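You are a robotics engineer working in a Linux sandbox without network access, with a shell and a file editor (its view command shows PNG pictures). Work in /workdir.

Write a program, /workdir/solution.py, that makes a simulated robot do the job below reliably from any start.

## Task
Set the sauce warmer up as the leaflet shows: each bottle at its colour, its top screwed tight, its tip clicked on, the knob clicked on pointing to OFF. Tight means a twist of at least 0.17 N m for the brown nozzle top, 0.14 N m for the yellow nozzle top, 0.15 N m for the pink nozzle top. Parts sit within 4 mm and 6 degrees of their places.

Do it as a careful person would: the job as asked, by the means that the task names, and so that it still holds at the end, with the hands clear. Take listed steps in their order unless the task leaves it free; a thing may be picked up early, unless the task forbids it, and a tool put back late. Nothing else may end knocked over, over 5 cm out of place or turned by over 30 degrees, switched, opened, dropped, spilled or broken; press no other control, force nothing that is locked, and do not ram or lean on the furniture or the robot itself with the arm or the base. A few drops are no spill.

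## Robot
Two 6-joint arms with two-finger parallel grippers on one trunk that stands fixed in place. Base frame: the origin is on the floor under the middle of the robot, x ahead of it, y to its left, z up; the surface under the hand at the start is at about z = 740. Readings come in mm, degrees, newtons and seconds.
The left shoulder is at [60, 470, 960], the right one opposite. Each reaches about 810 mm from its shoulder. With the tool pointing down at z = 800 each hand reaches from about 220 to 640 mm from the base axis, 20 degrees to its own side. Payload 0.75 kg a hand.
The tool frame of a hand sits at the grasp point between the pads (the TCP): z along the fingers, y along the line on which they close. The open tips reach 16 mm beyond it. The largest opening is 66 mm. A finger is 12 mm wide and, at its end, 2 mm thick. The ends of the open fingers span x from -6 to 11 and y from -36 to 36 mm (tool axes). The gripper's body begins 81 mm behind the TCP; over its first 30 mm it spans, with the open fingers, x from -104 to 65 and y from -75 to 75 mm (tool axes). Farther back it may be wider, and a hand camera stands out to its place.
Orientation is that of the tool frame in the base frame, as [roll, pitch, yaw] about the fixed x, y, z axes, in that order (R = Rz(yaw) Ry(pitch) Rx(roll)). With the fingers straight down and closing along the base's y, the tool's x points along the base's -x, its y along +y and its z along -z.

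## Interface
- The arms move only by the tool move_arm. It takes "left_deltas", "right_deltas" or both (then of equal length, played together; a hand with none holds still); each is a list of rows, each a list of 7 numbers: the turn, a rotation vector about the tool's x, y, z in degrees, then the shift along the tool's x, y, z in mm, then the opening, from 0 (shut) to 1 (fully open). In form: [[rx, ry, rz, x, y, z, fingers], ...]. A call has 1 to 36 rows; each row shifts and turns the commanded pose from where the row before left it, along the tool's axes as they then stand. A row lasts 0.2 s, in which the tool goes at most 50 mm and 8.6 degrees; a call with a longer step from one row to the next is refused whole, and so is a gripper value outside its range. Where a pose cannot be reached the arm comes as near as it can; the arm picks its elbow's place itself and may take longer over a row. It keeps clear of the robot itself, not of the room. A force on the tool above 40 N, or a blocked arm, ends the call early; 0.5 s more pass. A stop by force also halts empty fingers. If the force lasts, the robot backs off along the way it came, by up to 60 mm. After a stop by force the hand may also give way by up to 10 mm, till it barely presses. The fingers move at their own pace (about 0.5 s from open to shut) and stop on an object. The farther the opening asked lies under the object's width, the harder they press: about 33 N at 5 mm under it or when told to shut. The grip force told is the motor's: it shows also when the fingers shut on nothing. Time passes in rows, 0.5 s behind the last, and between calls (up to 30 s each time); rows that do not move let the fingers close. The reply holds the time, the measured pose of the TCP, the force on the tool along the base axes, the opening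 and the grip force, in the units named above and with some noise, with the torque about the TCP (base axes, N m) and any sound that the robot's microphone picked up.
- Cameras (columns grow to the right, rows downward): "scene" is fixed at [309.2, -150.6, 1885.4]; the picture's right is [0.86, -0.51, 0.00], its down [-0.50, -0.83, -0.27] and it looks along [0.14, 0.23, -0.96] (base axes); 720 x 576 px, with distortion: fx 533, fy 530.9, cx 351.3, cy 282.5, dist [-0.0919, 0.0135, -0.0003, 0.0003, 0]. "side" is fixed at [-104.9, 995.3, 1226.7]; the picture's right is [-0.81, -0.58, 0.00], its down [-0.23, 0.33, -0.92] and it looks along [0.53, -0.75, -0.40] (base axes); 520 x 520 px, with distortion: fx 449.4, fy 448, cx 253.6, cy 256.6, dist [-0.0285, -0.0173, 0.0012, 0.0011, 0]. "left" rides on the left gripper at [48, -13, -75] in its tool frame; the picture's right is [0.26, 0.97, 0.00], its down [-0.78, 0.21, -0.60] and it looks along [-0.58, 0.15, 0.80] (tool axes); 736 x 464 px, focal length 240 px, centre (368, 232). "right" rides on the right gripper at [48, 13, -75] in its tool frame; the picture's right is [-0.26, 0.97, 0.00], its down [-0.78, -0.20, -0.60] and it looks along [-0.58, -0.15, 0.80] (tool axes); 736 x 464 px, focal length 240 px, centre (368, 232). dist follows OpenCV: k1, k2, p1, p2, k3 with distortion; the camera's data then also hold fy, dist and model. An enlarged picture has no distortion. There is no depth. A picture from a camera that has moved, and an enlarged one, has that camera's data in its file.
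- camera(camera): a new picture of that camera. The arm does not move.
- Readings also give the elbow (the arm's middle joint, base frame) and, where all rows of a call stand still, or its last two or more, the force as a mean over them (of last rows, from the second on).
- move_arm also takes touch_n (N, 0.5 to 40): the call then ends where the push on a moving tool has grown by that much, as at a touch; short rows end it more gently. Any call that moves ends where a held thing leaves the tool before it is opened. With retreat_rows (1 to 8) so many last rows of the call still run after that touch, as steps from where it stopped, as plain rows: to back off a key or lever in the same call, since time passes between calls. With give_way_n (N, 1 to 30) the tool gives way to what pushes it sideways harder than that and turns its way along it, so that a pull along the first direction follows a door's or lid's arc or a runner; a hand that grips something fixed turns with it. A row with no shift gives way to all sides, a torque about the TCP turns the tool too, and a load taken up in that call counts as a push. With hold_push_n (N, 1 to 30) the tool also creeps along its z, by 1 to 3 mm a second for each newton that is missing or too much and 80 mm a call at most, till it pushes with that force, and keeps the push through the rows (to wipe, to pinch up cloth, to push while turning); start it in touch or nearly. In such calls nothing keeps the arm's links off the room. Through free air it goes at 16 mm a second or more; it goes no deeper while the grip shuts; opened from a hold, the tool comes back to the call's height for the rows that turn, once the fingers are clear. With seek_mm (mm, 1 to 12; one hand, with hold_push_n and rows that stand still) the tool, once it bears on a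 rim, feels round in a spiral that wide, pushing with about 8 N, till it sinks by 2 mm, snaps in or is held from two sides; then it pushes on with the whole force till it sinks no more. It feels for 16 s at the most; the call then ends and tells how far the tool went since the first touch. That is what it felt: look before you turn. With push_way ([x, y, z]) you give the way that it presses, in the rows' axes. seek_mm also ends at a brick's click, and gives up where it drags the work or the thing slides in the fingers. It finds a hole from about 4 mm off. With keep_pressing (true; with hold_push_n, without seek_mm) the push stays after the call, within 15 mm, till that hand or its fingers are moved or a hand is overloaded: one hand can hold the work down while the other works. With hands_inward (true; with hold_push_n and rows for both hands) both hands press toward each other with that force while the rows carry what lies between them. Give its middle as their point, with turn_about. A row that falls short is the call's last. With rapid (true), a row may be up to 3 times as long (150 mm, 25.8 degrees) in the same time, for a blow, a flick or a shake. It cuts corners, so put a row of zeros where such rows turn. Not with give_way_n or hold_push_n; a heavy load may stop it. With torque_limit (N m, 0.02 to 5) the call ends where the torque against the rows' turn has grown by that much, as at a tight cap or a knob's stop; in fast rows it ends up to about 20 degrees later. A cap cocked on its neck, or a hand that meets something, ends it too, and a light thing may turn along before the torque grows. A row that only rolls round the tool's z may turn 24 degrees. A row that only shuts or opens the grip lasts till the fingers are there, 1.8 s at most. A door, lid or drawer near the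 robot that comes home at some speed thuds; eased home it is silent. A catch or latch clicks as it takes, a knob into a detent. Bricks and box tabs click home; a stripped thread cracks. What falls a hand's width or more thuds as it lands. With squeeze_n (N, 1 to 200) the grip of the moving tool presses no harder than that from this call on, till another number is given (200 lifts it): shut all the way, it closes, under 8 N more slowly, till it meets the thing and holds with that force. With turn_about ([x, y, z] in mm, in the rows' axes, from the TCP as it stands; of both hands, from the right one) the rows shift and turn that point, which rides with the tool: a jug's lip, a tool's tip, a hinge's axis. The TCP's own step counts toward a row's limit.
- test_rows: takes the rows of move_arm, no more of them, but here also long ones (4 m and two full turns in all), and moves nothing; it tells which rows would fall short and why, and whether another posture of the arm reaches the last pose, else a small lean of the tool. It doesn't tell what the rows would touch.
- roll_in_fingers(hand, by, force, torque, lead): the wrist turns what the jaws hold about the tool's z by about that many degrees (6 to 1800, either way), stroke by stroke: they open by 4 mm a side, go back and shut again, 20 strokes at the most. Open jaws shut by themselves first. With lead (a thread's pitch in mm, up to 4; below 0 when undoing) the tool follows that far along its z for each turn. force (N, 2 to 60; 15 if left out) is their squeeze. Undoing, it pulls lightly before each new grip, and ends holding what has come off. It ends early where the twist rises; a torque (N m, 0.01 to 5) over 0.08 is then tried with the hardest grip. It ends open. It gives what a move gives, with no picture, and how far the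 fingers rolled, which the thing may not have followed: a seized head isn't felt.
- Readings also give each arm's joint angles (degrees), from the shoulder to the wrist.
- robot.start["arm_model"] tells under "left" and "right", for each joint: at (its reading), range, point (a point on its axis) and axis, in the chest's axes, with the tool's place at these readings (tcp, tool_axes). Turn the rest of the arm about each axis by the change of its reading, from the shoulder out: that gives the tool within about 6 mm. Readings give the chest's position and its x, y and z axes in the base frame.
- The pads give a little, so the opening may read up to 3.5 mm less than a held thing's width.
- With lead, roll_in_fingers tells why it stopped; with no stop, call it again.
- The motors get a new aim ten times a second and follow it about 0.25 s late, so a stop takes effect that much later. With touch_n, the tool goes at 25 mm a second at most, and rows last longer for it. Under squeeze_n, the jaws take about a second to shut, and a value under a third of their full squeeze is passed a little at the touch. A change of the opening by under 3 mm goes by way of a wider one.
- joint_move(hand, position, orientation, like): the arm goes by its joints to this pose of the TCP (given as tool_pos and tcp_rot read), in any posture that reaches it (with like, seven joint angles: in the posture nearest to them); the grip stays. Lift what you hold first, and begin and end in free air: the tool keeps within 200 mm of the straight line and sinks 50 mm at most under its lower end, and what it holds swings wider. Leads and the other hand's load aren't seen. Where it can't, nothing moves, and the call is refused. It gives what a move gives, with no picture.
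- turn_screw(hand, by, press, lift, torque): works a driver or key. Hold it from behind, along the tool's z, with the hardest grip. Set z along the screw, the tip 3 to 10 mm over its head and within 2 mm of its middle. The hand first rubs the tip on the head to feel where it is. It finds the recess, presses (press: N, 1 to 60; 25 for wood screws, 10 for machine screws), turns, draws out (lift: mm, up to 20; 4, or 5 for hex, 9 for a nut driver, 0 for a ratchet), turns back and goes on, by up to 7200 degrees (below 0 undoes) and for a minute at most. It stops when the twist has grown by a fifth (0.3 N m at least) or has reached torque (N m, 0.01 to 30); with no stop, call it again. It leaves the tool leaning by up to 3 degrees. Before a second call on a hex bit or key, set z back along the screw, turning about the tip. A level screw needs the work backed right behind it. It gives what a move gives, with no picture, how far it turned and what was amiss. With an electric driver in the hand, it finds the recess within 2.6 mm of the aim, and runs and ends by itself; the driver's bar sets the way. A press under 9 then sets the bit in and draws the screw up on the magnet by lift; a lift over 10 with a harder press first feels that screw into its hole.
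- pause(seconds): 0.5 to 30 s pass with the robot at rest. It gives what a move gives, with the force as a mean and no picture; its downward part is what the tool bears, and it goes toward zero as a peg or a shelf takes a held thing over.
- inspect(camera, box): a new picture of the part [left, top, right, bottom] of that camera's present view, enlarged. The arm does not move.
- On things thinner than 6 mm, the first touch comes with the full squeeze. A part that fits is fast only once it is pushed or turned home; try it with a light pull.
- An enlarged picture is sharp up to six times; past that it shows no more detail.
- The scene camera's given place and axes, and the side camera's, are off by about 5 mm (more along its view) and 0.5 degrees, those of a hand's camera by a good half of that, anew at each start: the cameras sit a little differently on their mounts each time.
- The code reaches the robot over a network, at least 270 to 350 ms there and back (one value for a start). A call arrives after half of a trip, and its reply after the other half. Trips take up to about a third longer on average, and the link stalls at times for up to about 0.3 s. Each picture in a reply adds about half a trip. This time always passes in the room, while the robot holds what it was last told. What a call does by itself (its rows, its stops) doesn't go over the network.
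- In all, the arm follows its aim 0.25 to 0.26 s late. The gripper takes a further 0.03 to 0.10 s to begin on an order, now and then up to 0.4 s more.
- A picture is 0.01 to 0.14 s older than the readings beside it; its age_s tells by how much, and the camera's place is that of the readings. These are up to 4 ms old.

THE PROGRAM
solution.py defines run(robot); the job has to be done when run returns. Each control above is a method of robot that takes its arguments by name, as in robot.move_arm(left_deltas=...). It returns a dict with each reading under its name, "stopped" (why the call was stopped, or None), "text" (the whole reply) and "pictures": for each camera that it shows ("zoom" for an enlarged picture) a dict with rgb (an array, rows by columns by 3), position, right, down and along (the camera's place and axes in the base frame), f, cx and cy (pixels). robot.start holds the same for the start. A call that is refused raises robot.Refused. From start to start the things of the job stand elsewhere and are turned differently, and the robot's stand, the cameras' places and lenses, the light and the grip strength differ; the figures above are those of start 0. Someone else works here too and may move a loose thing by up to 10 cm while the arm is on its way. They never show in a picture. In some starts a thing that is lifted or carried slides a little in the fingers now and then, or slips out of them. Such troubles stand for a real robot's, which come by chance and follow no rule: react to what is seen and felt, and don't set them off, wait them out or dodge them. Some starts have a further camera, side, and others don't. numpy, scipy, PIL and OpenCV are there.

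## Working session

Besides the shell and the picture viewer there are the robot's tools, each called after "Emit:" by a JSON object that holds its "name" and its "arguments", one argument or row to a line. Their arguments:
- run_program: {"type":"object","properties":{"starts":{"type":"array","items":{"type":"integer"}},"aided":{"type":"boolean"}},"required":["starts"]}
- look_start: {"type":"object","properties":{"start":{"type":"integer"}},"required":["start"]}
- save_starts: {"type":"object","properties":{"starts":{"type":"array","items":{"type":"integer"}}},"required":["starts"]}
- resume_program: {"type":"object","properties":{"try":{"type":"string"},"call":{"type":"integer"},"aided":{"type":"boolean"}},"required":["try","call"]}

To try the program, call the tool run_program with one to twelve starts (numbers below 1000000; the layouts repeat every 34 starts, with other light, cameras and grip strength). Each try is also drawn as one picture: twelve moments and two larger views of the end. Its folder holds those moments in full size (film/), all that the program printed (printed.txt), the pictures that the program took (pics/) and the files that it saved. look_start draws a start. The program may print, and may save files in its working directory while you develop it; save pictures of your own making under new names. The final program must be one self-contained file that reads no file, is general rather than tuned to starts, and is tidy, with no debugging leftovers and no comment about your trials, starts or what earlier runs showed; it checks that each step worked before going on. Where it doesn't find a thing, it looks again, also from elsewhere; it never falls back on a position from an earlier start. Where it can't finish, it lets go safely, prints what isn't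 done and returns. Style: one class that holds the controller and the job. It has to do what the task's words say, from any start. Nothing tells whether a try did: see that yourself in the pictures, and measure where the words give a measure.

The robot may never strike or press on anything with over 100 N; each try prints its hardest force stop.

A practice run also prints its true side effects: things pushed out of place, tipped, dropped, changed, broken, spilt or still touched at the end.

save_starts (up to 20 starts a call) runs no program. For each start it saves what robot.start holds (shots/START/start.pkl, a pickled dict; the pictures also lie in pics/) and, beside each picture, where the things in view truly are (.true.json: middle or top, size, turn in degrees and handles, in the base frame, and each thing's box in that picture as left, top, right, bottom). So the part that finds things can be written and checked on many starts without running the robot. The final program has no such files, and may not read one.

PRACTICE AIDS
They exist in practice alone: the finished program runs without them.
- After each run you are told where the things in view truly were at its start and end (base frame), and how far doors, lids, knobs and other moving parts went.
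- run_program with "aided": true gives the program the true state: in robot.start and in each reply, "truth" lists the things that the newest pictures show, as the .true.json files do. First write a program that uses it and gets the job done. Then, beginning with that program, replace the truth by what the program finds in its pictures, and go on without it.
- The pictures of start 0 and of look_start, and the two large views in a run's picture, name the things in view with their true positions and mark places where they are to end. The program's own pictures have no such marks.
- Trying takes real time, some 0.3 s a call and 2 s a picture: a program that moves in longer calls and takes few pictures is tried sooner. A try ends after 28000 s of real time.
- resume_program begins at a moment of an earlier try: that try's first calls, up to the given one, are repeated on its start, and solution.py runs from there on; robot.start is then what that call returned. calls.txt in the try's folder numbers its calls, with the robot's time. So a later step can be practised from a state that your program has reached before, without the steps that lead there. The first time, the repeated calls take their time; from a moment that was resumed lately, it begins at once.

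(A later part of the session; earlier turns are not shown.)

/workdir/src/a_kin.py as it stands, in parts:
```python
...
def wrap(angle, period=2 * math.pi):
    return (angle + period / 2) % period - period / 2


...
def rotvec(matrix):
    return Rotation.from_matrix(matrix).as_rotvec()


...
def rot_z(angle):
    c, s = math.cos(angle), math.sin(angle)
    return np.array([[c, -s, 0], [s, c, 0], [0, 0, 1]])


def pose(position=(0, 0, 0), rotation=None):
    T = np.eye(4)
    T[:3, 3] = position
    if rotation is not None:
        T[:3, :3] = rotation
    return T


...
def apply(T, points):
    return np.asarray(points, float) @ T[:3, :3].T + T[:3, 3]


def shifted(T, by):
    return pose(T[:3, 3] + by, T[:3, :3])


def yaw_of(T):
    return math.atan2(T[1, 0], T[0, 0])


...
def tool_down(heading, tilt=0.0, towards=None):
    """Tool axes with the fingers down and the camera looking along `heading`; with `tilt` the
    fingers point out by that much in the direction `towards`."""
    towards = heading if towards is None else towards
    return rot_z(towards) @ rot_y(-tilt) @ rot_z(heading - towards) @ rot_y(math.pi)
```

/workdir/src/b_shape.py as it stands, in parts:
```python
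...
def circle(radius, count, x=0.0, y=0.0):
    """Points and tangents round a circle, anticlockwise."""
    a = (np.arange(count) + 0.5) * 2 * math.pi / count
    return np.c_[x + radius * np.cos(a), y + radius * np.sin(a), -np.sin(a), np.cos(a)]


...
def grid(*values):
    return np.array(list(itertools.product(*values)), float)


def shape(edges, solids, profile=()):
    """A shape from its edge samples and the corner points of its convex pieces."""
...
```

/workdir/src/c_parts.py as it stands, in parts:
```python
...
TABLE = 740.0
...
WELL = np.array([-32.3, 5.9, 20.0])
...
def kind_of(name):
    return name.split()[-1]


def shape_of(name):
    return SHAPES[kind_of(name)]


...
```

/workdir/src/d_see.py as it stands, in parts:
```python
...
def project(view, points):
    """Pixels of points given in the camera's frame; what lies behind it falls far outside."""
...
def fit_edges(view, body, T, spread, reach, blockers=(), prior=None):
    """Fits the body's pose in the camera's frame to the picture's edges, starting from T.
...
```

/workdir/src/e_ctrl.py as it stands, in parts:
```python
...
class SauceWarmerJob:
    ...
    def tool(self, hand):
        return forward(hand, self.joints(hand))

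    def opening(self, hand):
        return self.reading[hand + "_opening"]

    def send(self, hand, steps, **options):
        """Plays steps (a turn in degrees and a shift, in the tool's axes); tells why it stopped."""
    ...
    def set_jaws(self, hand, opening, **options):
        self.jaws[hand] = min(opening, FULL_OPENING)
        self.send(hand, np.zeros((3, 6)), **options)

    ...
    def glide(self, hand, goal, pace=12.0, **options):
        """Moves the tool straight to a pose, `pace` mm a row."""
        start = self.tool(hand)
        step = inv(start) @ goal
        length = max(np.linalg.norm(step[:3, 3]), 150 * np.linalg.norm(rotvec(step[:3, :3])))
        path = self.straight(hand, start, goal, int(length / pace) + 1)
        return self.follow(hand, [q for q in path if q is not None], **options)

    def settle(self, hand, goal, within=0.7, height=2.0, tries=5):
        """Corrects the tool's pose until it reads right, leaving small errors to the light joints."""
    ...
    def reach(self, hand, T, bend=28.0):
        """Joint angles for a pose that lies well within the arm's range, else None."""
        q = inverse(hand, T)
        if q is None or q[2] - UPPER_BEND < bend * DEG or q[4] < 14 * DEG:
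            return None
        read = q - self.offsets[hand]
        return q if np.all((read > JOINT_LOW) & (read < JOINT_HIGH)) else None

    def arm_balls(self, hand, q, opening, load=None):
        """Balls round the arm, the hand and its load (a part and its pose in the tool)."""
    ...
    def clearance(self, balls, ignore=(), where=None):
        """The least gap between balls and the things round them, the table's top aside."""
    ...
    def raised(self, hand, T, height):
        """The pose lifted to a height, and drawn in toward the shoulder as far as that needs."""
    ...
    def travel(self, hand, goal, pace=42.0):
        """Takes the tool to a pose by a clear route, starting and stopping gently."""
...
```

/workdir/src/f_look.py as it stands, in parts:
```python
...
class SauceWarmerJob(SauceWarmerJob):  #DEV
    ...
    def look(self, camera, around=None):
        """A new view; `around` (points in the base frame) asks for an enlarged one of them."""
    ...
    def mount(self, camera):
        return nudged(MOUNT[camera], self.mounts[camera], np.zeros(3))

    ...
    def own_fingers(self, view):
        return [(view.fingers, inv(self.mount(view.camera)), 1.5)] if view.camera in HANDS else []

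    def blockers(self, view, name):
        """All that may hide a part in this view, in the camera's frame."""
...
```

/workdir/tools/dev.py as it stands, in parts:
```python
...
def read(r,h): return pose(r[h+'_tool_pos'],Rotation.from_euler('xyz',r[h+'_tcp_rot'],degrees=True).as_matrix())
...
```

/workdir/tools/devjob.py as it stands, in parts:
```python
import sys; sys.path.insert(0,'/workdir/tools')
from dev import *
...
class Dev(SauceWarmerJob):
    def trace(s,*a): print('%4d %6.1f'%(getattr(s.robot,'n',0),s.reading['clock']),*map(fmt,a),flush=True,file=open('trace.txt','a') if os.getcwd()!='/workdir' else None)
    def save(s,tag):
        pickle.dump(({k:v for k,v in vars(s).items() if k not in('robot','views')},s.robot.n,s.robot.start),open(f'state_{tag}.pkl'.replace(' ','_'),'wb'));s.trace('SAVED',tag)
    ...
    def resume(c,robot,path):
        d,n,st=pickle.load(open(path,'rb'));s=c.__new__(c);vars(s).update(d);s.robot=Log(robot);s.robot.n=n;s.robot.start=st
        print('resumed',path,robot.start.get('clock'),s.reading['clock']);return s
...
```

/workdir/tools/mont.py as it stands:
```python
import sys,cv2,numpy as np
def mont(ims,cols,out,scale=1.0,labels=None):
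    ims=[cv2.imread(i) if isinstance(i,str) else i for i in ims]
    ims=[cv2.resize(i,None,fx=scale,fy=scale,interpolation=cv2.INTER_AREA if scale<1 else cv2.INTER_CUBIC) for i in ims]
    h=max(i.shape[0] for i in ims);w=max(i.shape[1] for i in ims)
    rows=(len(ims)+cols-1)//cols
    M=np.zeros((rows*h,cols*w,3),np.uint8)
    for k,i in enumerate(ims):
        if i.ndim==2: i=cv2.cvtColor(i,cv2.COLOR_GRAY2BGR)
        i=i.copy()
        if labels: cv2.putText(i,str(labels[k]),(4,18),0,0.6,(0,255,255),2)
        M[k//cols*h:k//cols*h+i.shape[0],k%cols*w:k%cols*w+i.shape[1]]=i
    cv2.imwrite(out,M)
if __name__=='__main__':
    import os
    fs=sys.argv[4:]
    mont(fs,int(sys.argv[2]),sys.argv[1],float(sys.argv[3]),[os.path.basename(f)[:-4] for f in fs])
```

```bash
cd /workdir && cat >> src/c_parts.py <<'E'


def grips_at(x, y, floor, width, opening, tilts, spins, heading=0.0, cost=0.0):
    """Grips that pinch a part at (x, y) with the fingertips down to `floor`, one for each tilt.
    Each may also be taken turned about the part's axis, by any of `spins` equal steps."""
    grips = []
    for tilt in tilts:
        R = tool_down(heading * DEG, tilt * DEG)
        lowest = min(R[2] @ (-2.2, 0, 16.7), R[2] @ (8.6, 0, 16.7))
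        at = np.r_[(x, y) - R[:2] @ (3, 0, 13), floor - lowest]
        grips.append(SimpleNamespace(pose=pose(at, R), width=width, opening=opening,
                                     spins=np.arange(spins) * 2 * math.pi / spins,
                                     cost=cost + abs(tilt) / 10))
    return grips


BOTH_WAYS = (0, 8, -8, 16, -16, 24, -24, 32)
GRIPS = {"pan": sum((grips_at(0, y, 66, 1.4, 30, BOTH_WAYS, 2) for y in (-45.8, 45.8)), []),
         "plate": sum((grips_at(0, 38 * s, 4, 21.8, 42, BOTH_WAYS, 2)
                       + grips_at(35.5 * s, 0, 4, 17.5, 38, BOTH_WAYS, 2, 90) for s in (-1, 1)), []),
         "bottle": grips_at(0, 0, 97, 51.8, 66, (0, 6, 12, 20, 30, 40, 50, 60, 70, 80), 24),
         "top": grips_at(0, 0, 4, 39.8, 56, (0, 4, 8, 12, 16, 22, 30, 38), 24),
         "tip": grips_at(0, 0, 5, 13.5, 32, (0, 5, 10, 16, 22, 30, 38), 24),
         "knob": (grips_at(0, 0, 14, 9.6, 28, BOTH_WAYS, 2, 90)
                  + grips_at(0, 0, 2.5, 33.8, 50, (0, 8, 16, 24, 32, 38), 24, cost=3))}
E
cat > src/g_hand.py <<'E'
from f_look import *  #DEV
class SauceWarmerJob(SauceWarmerJob):  #DEV

    # ------------------------------------------------------------------ measuring from close by
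    def measure(self, hand, name, reach=4.0, lean=0.5):
        """Fits a part where it is thought to be, in a close view; its pose is in the base frame."""
        body = shape_of(name)
        view = self.look(hand, apply(self.where[name], body.corners * 1.15))
        eye = self.eye(view)
        turn = reach / body.radius if body.period else 1e-3
        fit = fit_edges(view, body, inv(eye) @ self.where[name],
                        np.array([lean * DEG, lean * DEG, turn, reach, reach, 1.5]), reach,
                        self.blockers(view, name))
        self.shown(view, name, fit)  #DEV
        fit.pose = eye @ fit.pose
        self.trace("measure", name, fit.support, fit.share, fit.pose, (fit.pose - self.where[name])[:3, 3])  #DEV
        return fit

    def measure_held(self, hand):
        """Fits the held part; its pose is in the tool's frame."""
        name, grip = self.held[hand]
        body = shape_of(name)
        view = self.look(hand, apply(self.tool(hand) @ grip, body.corners * 1.15))
        turn = 5 * DEG if body.period else 1e-3
        fit = fit_edges(view, body, inv(self.mount(hand)) @ grip,
                        np.array([4 * DEG, 4 * DEG, turn, 4, 4, 4]), 4, self.own_fingers(view))
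        self.shown(view, name, fit)  #DEV
        fit.pose = self.mount(hand) @ fit.pose
        change = inv(grip) @ fit.pose  #DEV
        self.trace("held", name, fit.support, fit.share, (fit.pose - grip)[:3, 3], grip[:3, :3] @ rotvec(change[:3, :3]) / DEG)  #DEV
        return fit

    # ------------------------------------------------------------------ taking and setting down
    def stance_cost(self, hand, T, opening, ignore):
        """How awkward a pose of the tool is; infinite where it is out of reach or has no room."""
        q = self.reach(hand, T, 22)
        if q is None or self.reach(hand, shifted(T, 22 * UP), 15) is None:
            return np.inf
        balls = self.arm_balls(hand, q, opening)
        thick = balls[balls[:, 3] > 6]
        gap = min(self.clearance(balls, ignore), np.min(thick[:, 2] - thick[:, 3]) - TABLE)
        if gap < 2:
            return np.inf
        return (12 / gap + max(0, 40 - (q[2] - UPPER_BEND) / DEG) / 12
                + (q[5] / 2) ** 2 + (q[3] / 1.5) ** 2)

    def plan(self, hand, name, start, goal, ignore=()):
        """The best grip to take a part from one pose to another: its cost, the grip, and the tool's
        pose in the part's frame at either end."""
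        period = shape_of(name).period
        best = SimpleNamespace(cost=np.inf)
        for grip in sorted(GRIPS[kind_of(name)], key=lambda g: g.cost):
            if grip.cost > best.cost:
                break
            poses = [pose(rotation=rot_z(spin)) @ grip.pose for spin in grip.spins]
            costs = np.add.outer(*([self.stance_cost(hand, T @ P, grip.opening, (name, *ignore))
                                    for P in poses] for T in (start, goal))) + grip.cost
            if period:
                costs[np.abs(wrap(np.subtract.outer(grip.spins, grip.spins), period)) > 0.01] = np.inf
            i, j = np.unravel_index(costs.argmin(), costs.shape)
            if costs[i, j] < best.cost:
                best = SimpleNamespace(cost=costs[i, j], hand=hand, grip=grip, take=poses[i],
                                       goal=goal @ poses[j] @ inv(poses[i]))
        return best

    def pick(self, name, plan):
        hand = plan.hand
        self.jaws[hand] = FULL_OPENING
        T = self.where[name] @ plan.take
        self.travel(hand, self.raised(hand, T, self.where[name][2, 3] + shape_of(name).height + 45))
        fit = self.measure(hand, name, 6)
        self.where[name] = pose(fit.pose[:3, 3], rot_z(yaw_of(fit.pose)))
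        T = self.where[name] @ plan.take
        self.jaws[hand] = plan.grip.opening
        self.glide(hand, shifted(T, 22 * UP))
        self.settle(hand, shifted(T, 22 * UP), 1.5, 4)
        self.glide(hand, T, 6)
        self.settle(hand, T, 1.0, 1.5)
        self.set_jaws(hand, 0)
        self.trace("shut", self.opening(hand), self.reading[hand + "_gripper_force"], (self.tool(hand) - T)[:3, 3])  #DEV
        self.held[hand] = (name, inv(self.tool(hand)) @ self.where.pop(name))
        self.glide(hand, self.raised(hand, T, T[2, 3] + 40))
        fit = self.measure_held(hand)
        self.held[hand] = (name, fit.pose)
E
python3 - <<'E'
s=open('/workdir/tools/devjob.py').read()
s=s.replace("    def save(s,tag):","""    def shown(s,view,name,fit):
        im=np.clip(view.image[...,::-1],0,255).astype(np.uint8).copy()
        im=(255*(im/max(np.percentile(im,99),1)).clip(0,1)**0.7).astype(np.uint8)
        if hasattr(fit,'seen'):
            for p,w in zip(project(view,apply(fit.pose,fit.seen.points)),fit.weights):
                cv2.circle(im,(int(p[0]*16),int(p[1]*16)),24,(0,int(255*w),int(255*(1-w))),-1,cv2.LINE_AA,4)
        cv2.putText(im,'%.2f %.2f'%(fit.support,fit.share),(4,im.shape[0]-8),0,0.7,(255,255,0),2)
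        d='fits' if os.getcwd()!='/workdir' else 'view/fits'
        os.makedirs(d,exist_ok=True);cv2.imwrite('%s/%04d_%s.jpg'%(d,getattr(s.robot,'n',0),name.replace(' ','_')),im)
    def save(s,tag):""")
open('/workdir/tools/devjob.py','w').write(s)
E
cat > solution.py <<'E'
import sys; sys.path.insert(0,'/workdir/tools')
from devjob import *
def run(robot):
    j=Dev.resume(robot,'/workdir/runs/006_start0/state_survey.pkl')
    h='left'
    def rep(t): j.trace(t,j.tool(h),np.array(j.reading[h+'_wrist_force']),j.opening(h),j.reading['stopped'],[l for l in j.reading['text'].split('\n') if 'sound' in l or 'heard' in l])
    for name,at,above in (('pan',WELL,85),('plate',WELL+[0,0,83-8.5],25)):
        goal=j.where['housing']@pose(at)
        p=j.plan(h,name,j.where[name],goal,('housing','pan'))
        j.trace('plan',p.cost,p.take)
        j.pick(name,p)
        rel=inv(j.where['housing'])@p.goal
        j.travel(h,shifted(p.goal,UP*(above+20))@inv(j.held[h][1]),25)
        f=j.measure(h,'housing');j.where['housing']=pose(f.pose[:3,3],rot_z(yaw_of(f.pose)))
        j.held[h]=(name,j.measure_held(h).pose)
        goal=j.where['housing']@rel
        T=goal@inv(j.held[h][1])
        j.glide(h,shifted(T,UP*(above-12)),6);j.settle(h,shifted(T,UP*(above-12)))
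        j.robot.inspect(camera='side',box=[100,150,260,310])
        j.glide(h,shifted(T,-2*UP),5,touch_n=15);rep('down');j.trace('miss',(j.tool(h)-T)[:3,3])
        j.set_jaws(h,p.grip.width+8);j.where[name]=goal;j.held.pop(h);j.fitted.append(name)
        j.glide(h,shifted(T,60*UP));j.set_jaws(h,66)
        j.measure(h,name);j.robot.camera(camera='scene')
        j.save(name)
E
```

```text
(no output)
```

Emit:
{"name": "resume_program", "arguments": {
  "try": "006_start0",
  "call": 36
}}

```text
start 0: the program ran to its end; ended at 152 s after 43 calls; force stops 0; side effects: none; picture: runs/007_start0/film.png
truly, at the start (base frame, mm): warmer housing middle [480.0, 181.0, 788.0], turned -91.0 degrees; water pan middle [602.0, 556.0, 782.0], turned -104.0 degrees; bottle plate middle [396.0, 563.0, 757.0], turned -94.0 degrees; brown squeeze bottle middle [605.0, -130.0, 814.0], turned 21.0 degrees; yellow squeeze bottle middle [568.0, -42.0, 814.0], turned 8.0 degrees; pink squeeze bottle middle [497.0, -132.0, 814.0], turned -178.0 degrees; brown nozzle top middle [483.0, -60.0, 761.0], turned -94.0 degrees; brown tip cap middle [259.0, -49.0, 749.0], turned 19.0 degrees; yellow nozzle top middle [367.0, -36.0, 761.0], turned 70.0 degrees; yellow tip cap middle [407.0, -311.0, 749.0], turned -104.0 degrees; pink nozzle top middle [505.0, -207.0, 761.0], turned -98.0 degrees; pink tip cap middle [347.0, 275.0, 749.0], turned 74.0 degrees; thermostat knob middle [337.0, 138.0, 753.0], turned 79.0 degrees; leaflet middle [721.0, 179.0, 873.0], turned -90.0 degrees
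truly, at the end (base frame, mm): warmer housing middle [480.0, 181.0, 788.0], turned -91.0 degrees; water pan middle [486.0, 213.0, 802.0], turned 89.0 degrees; bottle plate middle [487.0, 214.0, 851.0], turned -91.0 degrees; brown squeeze bottle middle [605.0, -130.0, 814.0], turned 21.0 degrees; yellow squeeze bottle middle [568.0, -42.0, 814.0], turned 8.0 degrees; pink squeeze bottle middle [497.0, -132.0, 814.0], turned -178.0 degrees; brown nozzle top middle [483.0, -60.0, 761.0], turned -94.0 degrees; brown tip cap middle [259.0, -49.0, 749.0], turned 19.0 degrees; yellow nozzle top middle [367.0, -36.0, 761.0], turned 70.0 degrees; yellow tip cap middle [407.0, -311.0, 749.0], turned -104.0 degrees; pink nozzle top middle [505.0, -207.0, 761.0], turned -98.0 degrees; pink tip cap middle [347.0, 275.0, 749.0], turned 74.0 degrees; thermostat knob middle [337.0, 138.0, 753.0], turned 79.0 degrees; leaflet middle [721.0, 179.0, 873.0], turned -90.0 degrees
resumed /workdir/runs/006_start0/state_survey.pkl 77.6 77.2
```

```bash
cd /workdir; cat runs/007_start0/trace.txt; python3 tools/mont.py view/m.png 3 0.6 runs/007_start0/fits/*.jpg
```

```text
  36   77.2 plan 1.01 <3.0 45.8 82.7 y180.0 t0.0>
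  38   81.7 measure pan 0.66 0.55 <604.3 556.4 739.6 y75.9 t0.2> [0.52 0.90 -0.40]
  39   84.0 settle [-0.22 -1.03 0.29] [0.03 0.02 0.04]
  40   86.1 settle [0.21 -1.33 -0.28] [0.01 0.09 -0.09]
  41   87.5 settle [0.62 -0.02 0.71] [-0.22 -0.10 -0.03]
  42   89.2 shut 2.60 33.30 [-0.51 -0.07 -1.11]
  44   91.2 held pan 0.65 0.34 [-0.2 1.8 1.1] [-0.98 -0.23 -0.09]
  46  100.1 measure housing 0.00 0.00 <480.7 180.1 740.0 y-90.7 t0.0> [0.00 -0.00 0.00]
  47  100.1 held pan 0.66 0.34 [-0.1 -1.4 1.7] [1.24 -0.07 -0.06]
  48  103.7 settle [-1.12 -0.88 1.30] [0.02 0.31 -0.01]
  49  105.1 settle [-1.0 -1.0 1.7] [-0.01 0.26 -0.01]
  50  106.3 settle [-0.1 0.1 2.0] [0.23 0.04 -0.02]
  52  108.8 down <531.0 209.6 906.8 y89.2 t0.2> [-16.3 9.6 -5.6] 2.60 stopped in row 5 (left hand): the force on the tool changed by as much as was asked; the commanded pose now lies on the row's line, as far along as the tool got []
  52  108.8 miss [-1.4 1.0 62.1]
  56  113.9 measure pan 0.66 0.57 <486.7 212.2 760.2 y-90.4 t0.2> [-0.30 -0.13 0.16]
  57  113.9 SAVED pan
  57  113.9 plan 0.69 <35.5 -3.0 20.7 y90.0 t0.0>
  59  119.4 measure plate 0.80 0.82 <397.8 562.6 740.6 y85.6 t0.2> [0.14 0.13 0.59]
  60  121.9 settle [0.03 -0.96 -0.68] [0.00 0.29 0.14]
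  61  123.9 settle [0.17 1.16 0.18] [0.05 0.09 -0.03]
  62  125.2 settle [0.47 1.05 0.48] [0.05 0.12 -0.08]
  63  126.5 settle [1.48 0.45 1.48] [0.11 -0.05 -0.21]
  64  127.8 settle [-0.22 -0.85 1.28] [-0.25 0.41 0.03]
  65  129.6 shut 15.60 32.70 [0.12 0.75 -1.38]
  67  131.7 held plate 0.74 0.43 [0.75 0.66 -0.53] [-0.16 0.26 0.31]
  69  138.1 measure housing 0.83 0.08 <480.1 180.0 740.3 y-90.9 t0.1> [-0.53 -0.04 0.32]
  70  138.1 held plate 0.78 0.43 [0.04 0.04 -0.01] [0.02 0.08 0.01]
  71  141.7 settle [0.77 1.29 0.22] [0.03 -0.14 -0.09]
  72  143.0 settle [0.3 -0.6 1.6] [-0.02 -0.28 0.06]
  74  145.5 down <491.5 248.5 854.4 y178.9 t1.1> [5.6 -2.2 11.4] 15.60 None []
  74  145.5 miss [0.93 0.71 0.87]
  78  151.2 measure plate 0.81 0.79 <487.9 212.8 835.4 y89.1 t0.1> [1.36 0.59 0.61]
  79  151.2 SAVED plate
```

View /workdir/view/m.png

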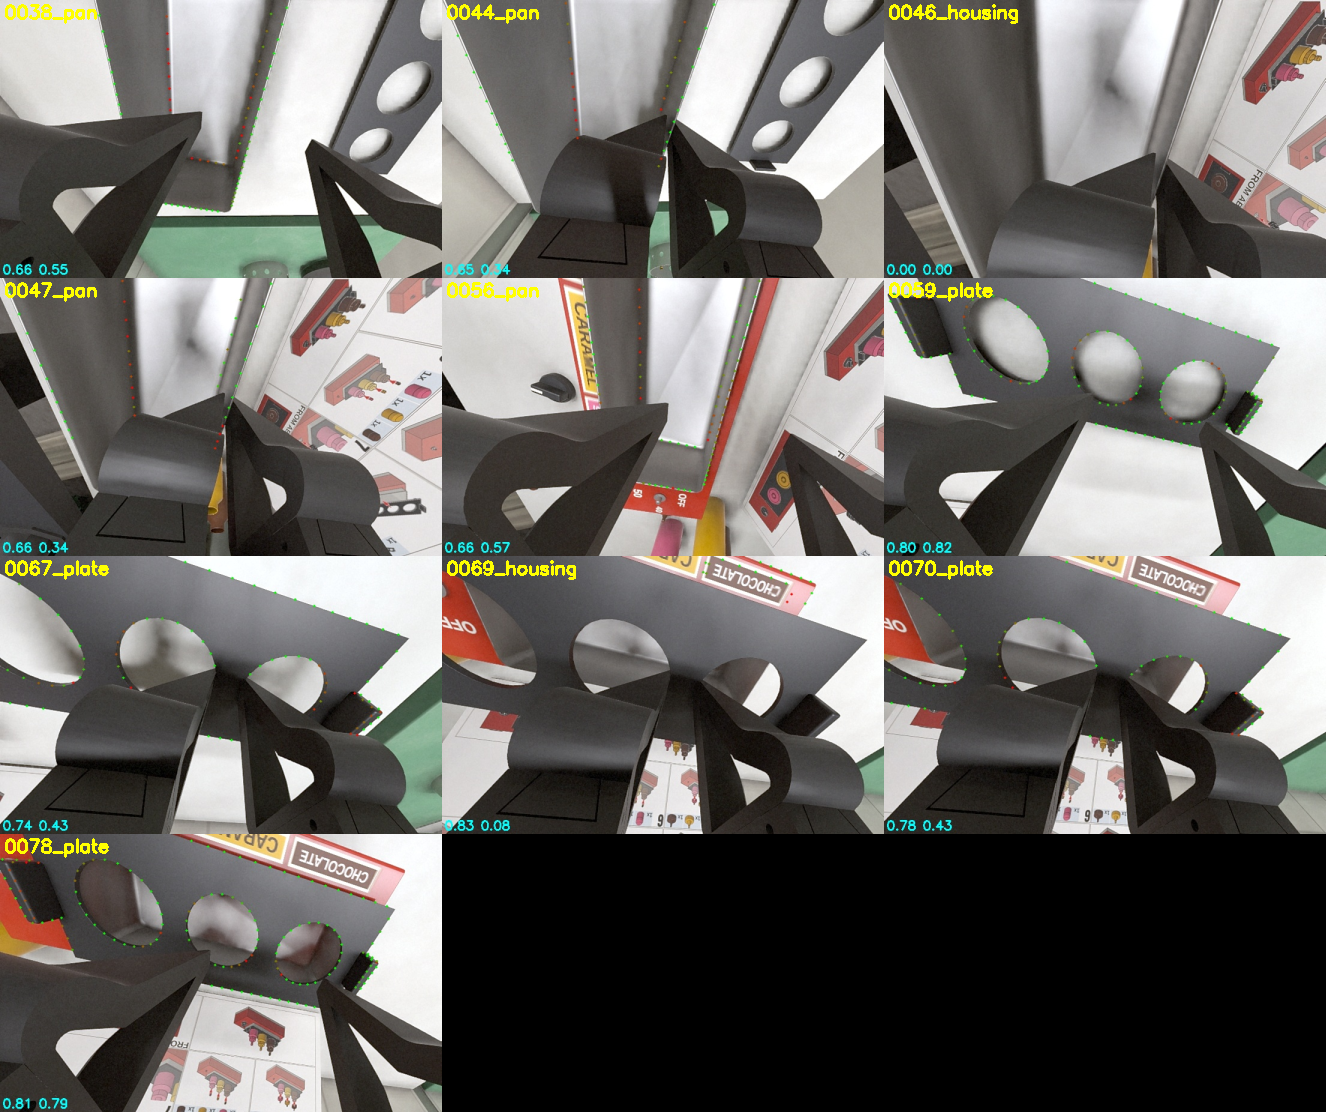

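```bash
cd /workdir && cat >> src/g_hand.py <<'E'

    def let_go(self, hand, opening):
        name, grip = self.held.pop(hand)
        T = self.tool(hand)
        self.where[name] = T @ grip
        self.set_jaws(hand, opening)
        self.glide(hand, self.raised(hand, T, self.where[name][2, 3] + shape_of(name).height + 45))

    def set_down(self, plan):
        hand = plan.hand
        T = plan.goal @ inv(self.held[hand][1])
        self.travel(hand, shifted(T, 20 * UP), 30)
        self.settle(hand, shifted(T, 20 * UP), 3, 6)
        self.glide(hand, shifted(T, -2 * UP), 4)
        self.trace("set down", (self.tool(hand) - T)[:3, 3])  #DEV
        self.let_go(hand, plan.grip.opening)

    def plan_relay(self, name, goal, ignore):
        """A plan that brings a part to a free spot from which it can be taken to its goal."""
        body = shape_of(name)
        spots = grid(np.arange(260, 560, 20), np.arange(-200, 620, 20), (TABLE,))
        far = np.max([np.linalg.norm((spots - SHOULDER[hand])[:, :2], axis=1) for hand in HANDS], axis=0)
        room = np.array([self.clearance(np.c_[spot + np.outer((10, 50, 100), UP), (body.radius, 35, 55)],
                                        (name,)) for spot in spots])
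        best = (np.inf, None)
        for k in np.argsort(np.maximum(far, 530) - 2 * np.minimum(room, 40) + 1e3 * (room < 12))[:6]:
            spot = pose(spots[k], self.where[name][:3, :3])
            first = self.plan("right", name, self.where[name], spot)
            cost = first.cost + self.plan("left", name, spot, goal, ignore).cost
            if cost < best[0]:
                best = (cost, first)
        return best[1]
E
cat > solution.py <<'E'
import sys; sys.path.insert(0,'/workdir/tools')
from devjob import *
def run(robot):
    j=Dev.resume(robot,'/workdir/runs/007_start0/state_plate.pkl')
    h='left'
    def rep(t): j.trace(t,j.tool(h),np.array(j.reading[h+'_wrist_force']),j.opening(h),j.reading['stopped'],[l for l in j.reading['text'].split('\n') if 'sound' in l or 'heard' in l])
    for k,c in enumerate(COLOURS):
        name=c+' bottle';above=105
        goal=j.where['housing']@pose(WELL+[(k-1)*HOLE_PITCH,0,1.2])
        p=j.plan(h,name,j.where[name],goal,('plate',))
        if p.cost==np.inf:
            p=j.plan_relay(name,goal,('plate',));j.trace('relay',p.cost,p.take,p.goal)
            j.pick(name,p);j.set_down(p);j.where[name]=p.goal
            p=j.plan(h,name,j.where[name],goal,('plate',))
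        j.trace('plan',p.cost,p.take)
        j.pick(name,p)
        j.travel(h,j.raised(h,p.goal@inv(j.held[h][1]),(p.goal@p.take)[2,3]+above),25)
        f=j.measure(h,'plate')
        j.held[h]=(name,j.measure_held(h).pose)
        T=p.goal@inv(j.held[h][1])
        j.glide(h,shifted(T,UP*(above-8)),6);j.settle(h,shifted(T,UP*(above-8)))
        j.glide(h,shifted(T,-2*UP),5,touch_n=15);rep('down');j.trace('miss',(j.tool(h)-T)[:3,3])
        if (j.tool(h)-T)[2,3]>5:
            j.send(h,np.zeros((3,6)),hold_push_n=6,seek_mm=5,push_way=[float(v) for v in -j.tool(h)[2,:3]]);rep('seek');j.trace(j.reading['text'].split('chest axes')[1])
            j.trace('miss',(j.tool(h)-T)[:3,3])
            j.glide(h,shifted(T,-2*UP),5,touch_n=15);rep('down');j.trace('miss',(j.tool(h)-T)[:3,3])
        j.let_go(h,66);j.where[name]=goal;j.fitted.append(name)
        j.measure(h,name,4,2)
        j.save(name)
    name='brown top';goal=j.where['brown bottle']@pose([0,0,136])
    p=j.plan(h,name,j.where[name],goal,('brown bottle',))
    if p.cost==np.inf:
        p=j.plan_relay(name,goal,('brown bottle',));j.trace('relay',p.cost,p.take,p.goal)
        j.pick(name,p);j.set_down(p);j.where[name]=p.goal
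        p=j.plan(h,name,j.where[name],goal,('brown bottle',))
    j.pick(name,p);j.p=p
    j.travel(h,j.raised(h,p.goal@inv(j.held[h][1]),(p.goal@p.take)[2,3]+80),25)
    j.f=j.measure(h,'brown bottle',4,2)
    j.held[h]=(name,j.measure_held(h).pose)
    j.save('top')
E
```

```text
(no output)
```

Emit:
{"name": "resume_program", "arguments": {
  "try": "007_start0",
  "call": 79
}}

```text
start 0: the program ran to its end; ended at 388 s after 109 calls; force stops 0; side effects: sw choc top is still touched; picture: runs/008_start0/film.png
truly, at the start (base frame, mm): warmer housing middle [480.0, 181.0, 788.0], turned -91.0 degrees; water pan middle [602.0, 556.0, 782.0], turned -104.0 degrees; bottle plate middle [396.0, 563.0, 757.0], turned -94.0 degrees; brown squeeze bottle middle [605.0, -130.0, 814.0], turned 21.0 degrees; yellow squeeze bottle middle [568.0, -42.0, 814.0], turned 8.0 degrees; pink squeeze bottle middle [497.0, -132.0, 814.0], turned -178.0 degrees; brown nozzle top middle [483.0, -60.0, 761.0], turned -94.0 degrees; brown tip cap middle [259.0, -49.0, 749.0], turned 19.0 degrees; yellow nozzle top middle [367.0, -36.0, 761.0], turned 70.0 degrees; yellow tip cap middle [407.0, -311.0, 749.0], turned -104.0 degrees; pink nozzle top middle [505.0, -207.0, 761.0], turned -98.0 degrees; pink tip cap middle [347.0, 275.0, 749.0], turned 74.0 degrees; thermostat knob middle [337.0, 138.0, 753.0], turned 79.0 degrees; leaflet middle [721.0, 179.0, 873.0], turned -90.0 degrees
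truly, at the end (base frame, mm): warmer housing middle [480.0, 181.0, 788.0], turned -91.0 degrees; water pan middle [487.0, 212.0, 802.0], turned 89.0 degrees; bottle plate middle [487.0, 211.0, 851.0], turned -90.0 degrees; brown squeeze bottle middle [487.0, 283.0, 838.0], turned 66.0 degrees; yellow squeeze bottle middle [488.0, 212.0, 839.0], turned 95.0 degrees; pink squeeze bottle middle [486.0, 142.0, 839.0], turned -73.0 degrees; brown nozzle top middle [486.0, 287.0, 997.0], turned -80.0 degrees; brown tip cap middle [259.0, -49.0, 749.0], turned 19.0 degrees; yellow nozzle top middle [367.0, -36.0, 761.0], turned 70.0 degrees; yellow tip cap middle [407.0, -311.0, 749.0], turned -104.0 degrees; pink nozzle top middle [505.0, -207.0, 761.0], turned -98.0 degrees; pink tip cap middle [347.0, 275.0, 749.0], turned 74.0 degrees; thermostat knob middle [337.0, 138.0, 753.0], turned 79.0 degrees; leaflet middle [721.0, 179.0, 873.0], turned -90.0 degrees
resumed /workdir/runs/007_start0/state_plate.pkl 152.2 151.2
```

```bash
cd /workdir; cut -c1-260 runs/008_start0/trace.txt; python3 tools/mont.py view/m.png 5 0.4 runs/008_start0/fits/*.jpg
```

```text
  79  151.2 relay 3.52 <-1.2 -1.2 115.6 y-135.0 t20.0> <300.0 0.0 740.0 y15.0 t0.0>
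  82  161.8 measure brown bottle 0.70 0.97 <605.2 -131.4 740.7 y-0.0 t0.1> [-0.82 0.40 0.66]
  83  164.5 settle [2.6 1.4 11.6] [0.62 -1.03 0.21]
  84  165.8 settle [0.85 -0.08 -0.86] [0.05 0.14 -0.09]
  85  167.9 settle [-1.7 -2.8 -12.6] [-0.74 0.98 -0.30]
  86  169.2 settle [-0.1 0.8 1.6] [0.09 0.09 -0.09]
  87  170.5 settle [-0.1 1.2 2.2] [0.16 -0.47 0.28]
  88  171.7 settle [-0.1 1.4 4.3] [0.23 -0.25 -0.13]
  89  173.0 settle [0.8 -0.4 4.1] [0.07 -0.31 0.41]
  90  174.3 settle [1.01 -1.31 1.08] [0.09 -0.10 -0.55]
  91  176.0 shut 50.70 32.70 [-0.9 1.4 2.5]
  93  178.1 held brown bottle 0.45 0.99 [-0.12 0.94 -0.93] [0.48 -0.29 -0.17]
  94  185.3 settle [-2.8 -2.7 -11.0] [-0.63 0.96 -0.35]
  95  186.6 settle [-0.56 0.63 -0.24] [0.08 0.23 0.33]
  96  189.1 set down [-0.17 -0.70 -1.32]
  98  194.1 plan 0.97 <0.8 -2.9 113.7 y105.0 t0.0>
 101  203.9 measure brown bottle 0.43 1.00 <300.4 -0.1 740.1 y15.0 t0.1> [0.38 -0.06 0.09]
 102  206.7 settle [3.0 -1.5 0.2] [-0.44 -0.30 0.32]
 103  208.0 settle [0.04 0.17 1.32] [-0.11 -0.12 0.02]
 104  210.1 settle [-1.0 0.4 -1.9] [-0.10 0.01 -0.29]
 105  211.4 settle [-0.2 -1.2 4.4] [-0.05 0.03 0.10]
 106  212.8 settle [0.15 -0.95 0.93] [-0.29 -0.20 0.08]
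 107  215.0 shut 50.40 33.10 [-0.15 0.25 0.17]
 109  217.1 held brown bottle 0.50 0.99 [-0.68 -0.72 -1.48] [0.26 -0.35 0.00]
 111  223.7 measure plate 0.83 0.54 <488.1 213.1 835.7 y89.0 t0.1> [1.6 0.9 0.9]
 112  223.7 held brown bottle 0.76 0.99 [0.42 0.02 -1.30] [-0.00 0.20 0.00]
 113  226.9 settle [0.1 0.4 -2.2] [0.32 0.20 -0.15]
 114  228.1 settle [0.22 0.37 -0.95] [0.30 0.15 -0.15]
 115  233.4 down <490.6 281.1 875.7 y149.0 t0.4> [5.9 -2.9 16.2] 50.40 None []
 115  233.4 miss [0.5 -0.9 3.1]
 118  238.6 measure brown bottle 0.47 0.76 <485.9 283.4 762.5 y-90.9 t1.1> [-1.7 0.2 1.0]
 118  238.6 SAVED brown bottle
 118  238.6 plan 7.45 <-4.3 4.3 115.3 y135.0 t40.0>
 120  242.9 measure yellow bottle 0.75 0.78 <568.5 -42.2 741.0 y-0.0 t0.2> [-0.86 0.75 0.99]
 121  245.8 settle [2.9 -2.3 5.4] [-0.80 -0.77 0.04]
 122  247.2 settle [-0.6 2.0 -2.9] [0.56 0.30 0.03]
 123  248.5 settle [0.09 0.98 -0.76] [0.28 0.02 0.01]
 124  250.6 settle [1.0 -2.1 -0.2] [-0.62 -0.03 0.09]
 125  251.9 settle [0.4 -1.2 2.1] [-0.23 -0.06 -0.15]
 126  253.2 settle [-1.3 2.0 -4.3] [0.69 0.25 -0.16]
 127  254.6 settle [0.9 -1.4 4.2] [-0.57 -0.08 0.38]
 128  255.9 settle [0.3 -0.1 3.0] [0.12 -0.04 0.21]
 129  257.3 settle [-0.3 -2.0 3.2] [-0.34 -0.10 -0.28]
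 130  259.0 shut 50.20 33.10 [0.39 1.15 -1.15]
 132  261.1 held yellow bottle 0.72 0.88 [0.04 -0.05 -0.88] [0.44 0.46 -0.37]
 134  267.6 measure plate 0.89 0.14 <487.3 212.5 835.0 y89.1 t0.1> [0.76 0.21 0.23]
 135  267.6 held yellow bottle 0.75 0.87 [0.60 0.04 -0.06] [-0.04 -0.14 0.03]
 136  270.9 settle [-0.13 -0.14 -1.06] [0.06 0.12 -0.01]
 137  276.4 down <483.9 208.5 878.0 y-136.3 t40.8> [0.2 -3.3 9.8] 50.20 None []
 137  276.4 miss [1.8 0.5 2.6]
 140  281.0 measure yellow bottle 0.41 0.76 <489.5 213.4 760.7 y-90.9 t0.4> [2.9 1.1 -0.8]
 140  281.0 SAVED yellow bottle
 140  281.0 plan 8.23 <-4.0 7.0 114.3 y120.0 t50.0>
 142  287.0 measure pink bottle 0.56 0.72 <496.4 -130.9 741.4 y0.0 t0.8> [-1.4 2.7 1.4]
 143  289.9 settle [-0.2 1.9 -0.8] [-0.07 0.21 0.19]
 144  291.2 settle [-0.01 0.83 1.30] [-0.20 -0.41 0.25]
 145  293.3 settle [-0.4 -1.3 -1.7] [0.11 -0.25 0.06]
 146  294.6 settle [-0.12 0.30 1.31] [0.10 0.07 0.10]
 147  296.3 shut 50.70 32.50 [0.50 -0.60 -1.41]
 149  298.4 held pink bottle 0.68 0.82 [-0.72 -0.63 1.00] [0.20 -0.17 -0.24]
 151  305.9 measure plate 0.83 0.17 <487.6 213.2 835.0 y89.3 t0.0> [1.07 0.91 0.13]
 152  305.9 held pink bottle 0.72 0.82 [0.61 0.16 -0.42] [-0.03 0.40 0.04]
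 153  309.2 settle [-0.66 -0.96 -0.58] [0.13 0.24 -0.00]
 154  310.6 settle [0.54 -0.26 0.32] [0.04 0.18 0.10]
 155  315.9 down <479.7 134.8 877.4 y-136.5 t50.4> [0.2 -3.2 7.5] 50.70 None []
 155  315.9 miss [0.2 -0.8 2.7]
 158  320.2 measure pink bottle 0.58 0.74 <485.4 138.8 764.2 y-90.9 t1.0> [-0.1 -2.5 2.7]
 158  320.2 SAVED pink bottle
 158  320.2 relay 1.73 <0.6 1.0 21.7 y-120.0 t8.0> <300.0 20.0 740.0 y30.0 t0.0>
 161  331.3 measure brown top 0.67 1.00 <483.9 -61.1 739.5 y-0.0 t0.3> [-0.03 0.15 -0.48]
 162  333.9 settle [-0.63 0.18 0.55] [0.03 0.02 -0.16]
 163  336.1 settle [1.4 0.1 1.6] [0.04 -0.18 -0.17]
 164  337.3 settle [0.23 -0.50 0.16] [-0.10 0.01 0.29]
 165  339.0 shut 38.50 32.60 [0.07 0.71 -0.06]
 167  341.1 held brown top 0.57 0.91 [0.38 0.47 -0.91] [0.30 -0.24 -0.04]
 168  346.2 settle [-3.4 -1.4 -10.6] [-0.56 0.99 -0.38]
 169  347.6 settle [0.75 -0.14 1.18] [0.08 0.02 0.08]
 170  350.1 set down [-1.5 -0.4 0.6]
 175  365.0 measure brown top 0.70 1.00 <299.3 20.6 741.0 y30.0 t0.4> [-0.68 0.63 0.96]
 176  367.7 settle [-0.43 1.37 -0.77] [0.02 -0.25 -0.19]
 177  369.8 settle [0.89 1.43 -0.25] [0.15 0.22 0.19]
 178  371.1 settle [0.89 -0.87 1.06] [-0.14 0.07 0.17]
 179  372.3 settle [0.1 -2.0 2.1] [-0.27 0.01 0.15]
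 180  373.6 settle [-0.31 1.43 -0.75] [0.31 -0.18 -0.17]
 181  374.8 settle [-1.01 1.23 -0.84] [0.23 -0.02 -0.07]
 182  376.2 settle [-0.81 -0.17 -0.94] [-0.19 -0.06 -0.05]
 183  377.9 shut 38.70 32.90 [-0.09 0.37 1.14]
 185  379.9 held brown top 0.70 0.91 [0.88 -0.13 -0.45] [-0.02 -0.40 -0.00]
 187  386.5 measure brown bottle 0.66 0.39 <487.7 283.9 762.9 y-90.9 t0.6> [0.09 0.69 1.37]
 188  386.5 held brown top 0.69 0.91 [0.13 0.06 -0.05] [-0.15 0.32 -0.00]
 188  386.5 SAVED top
```

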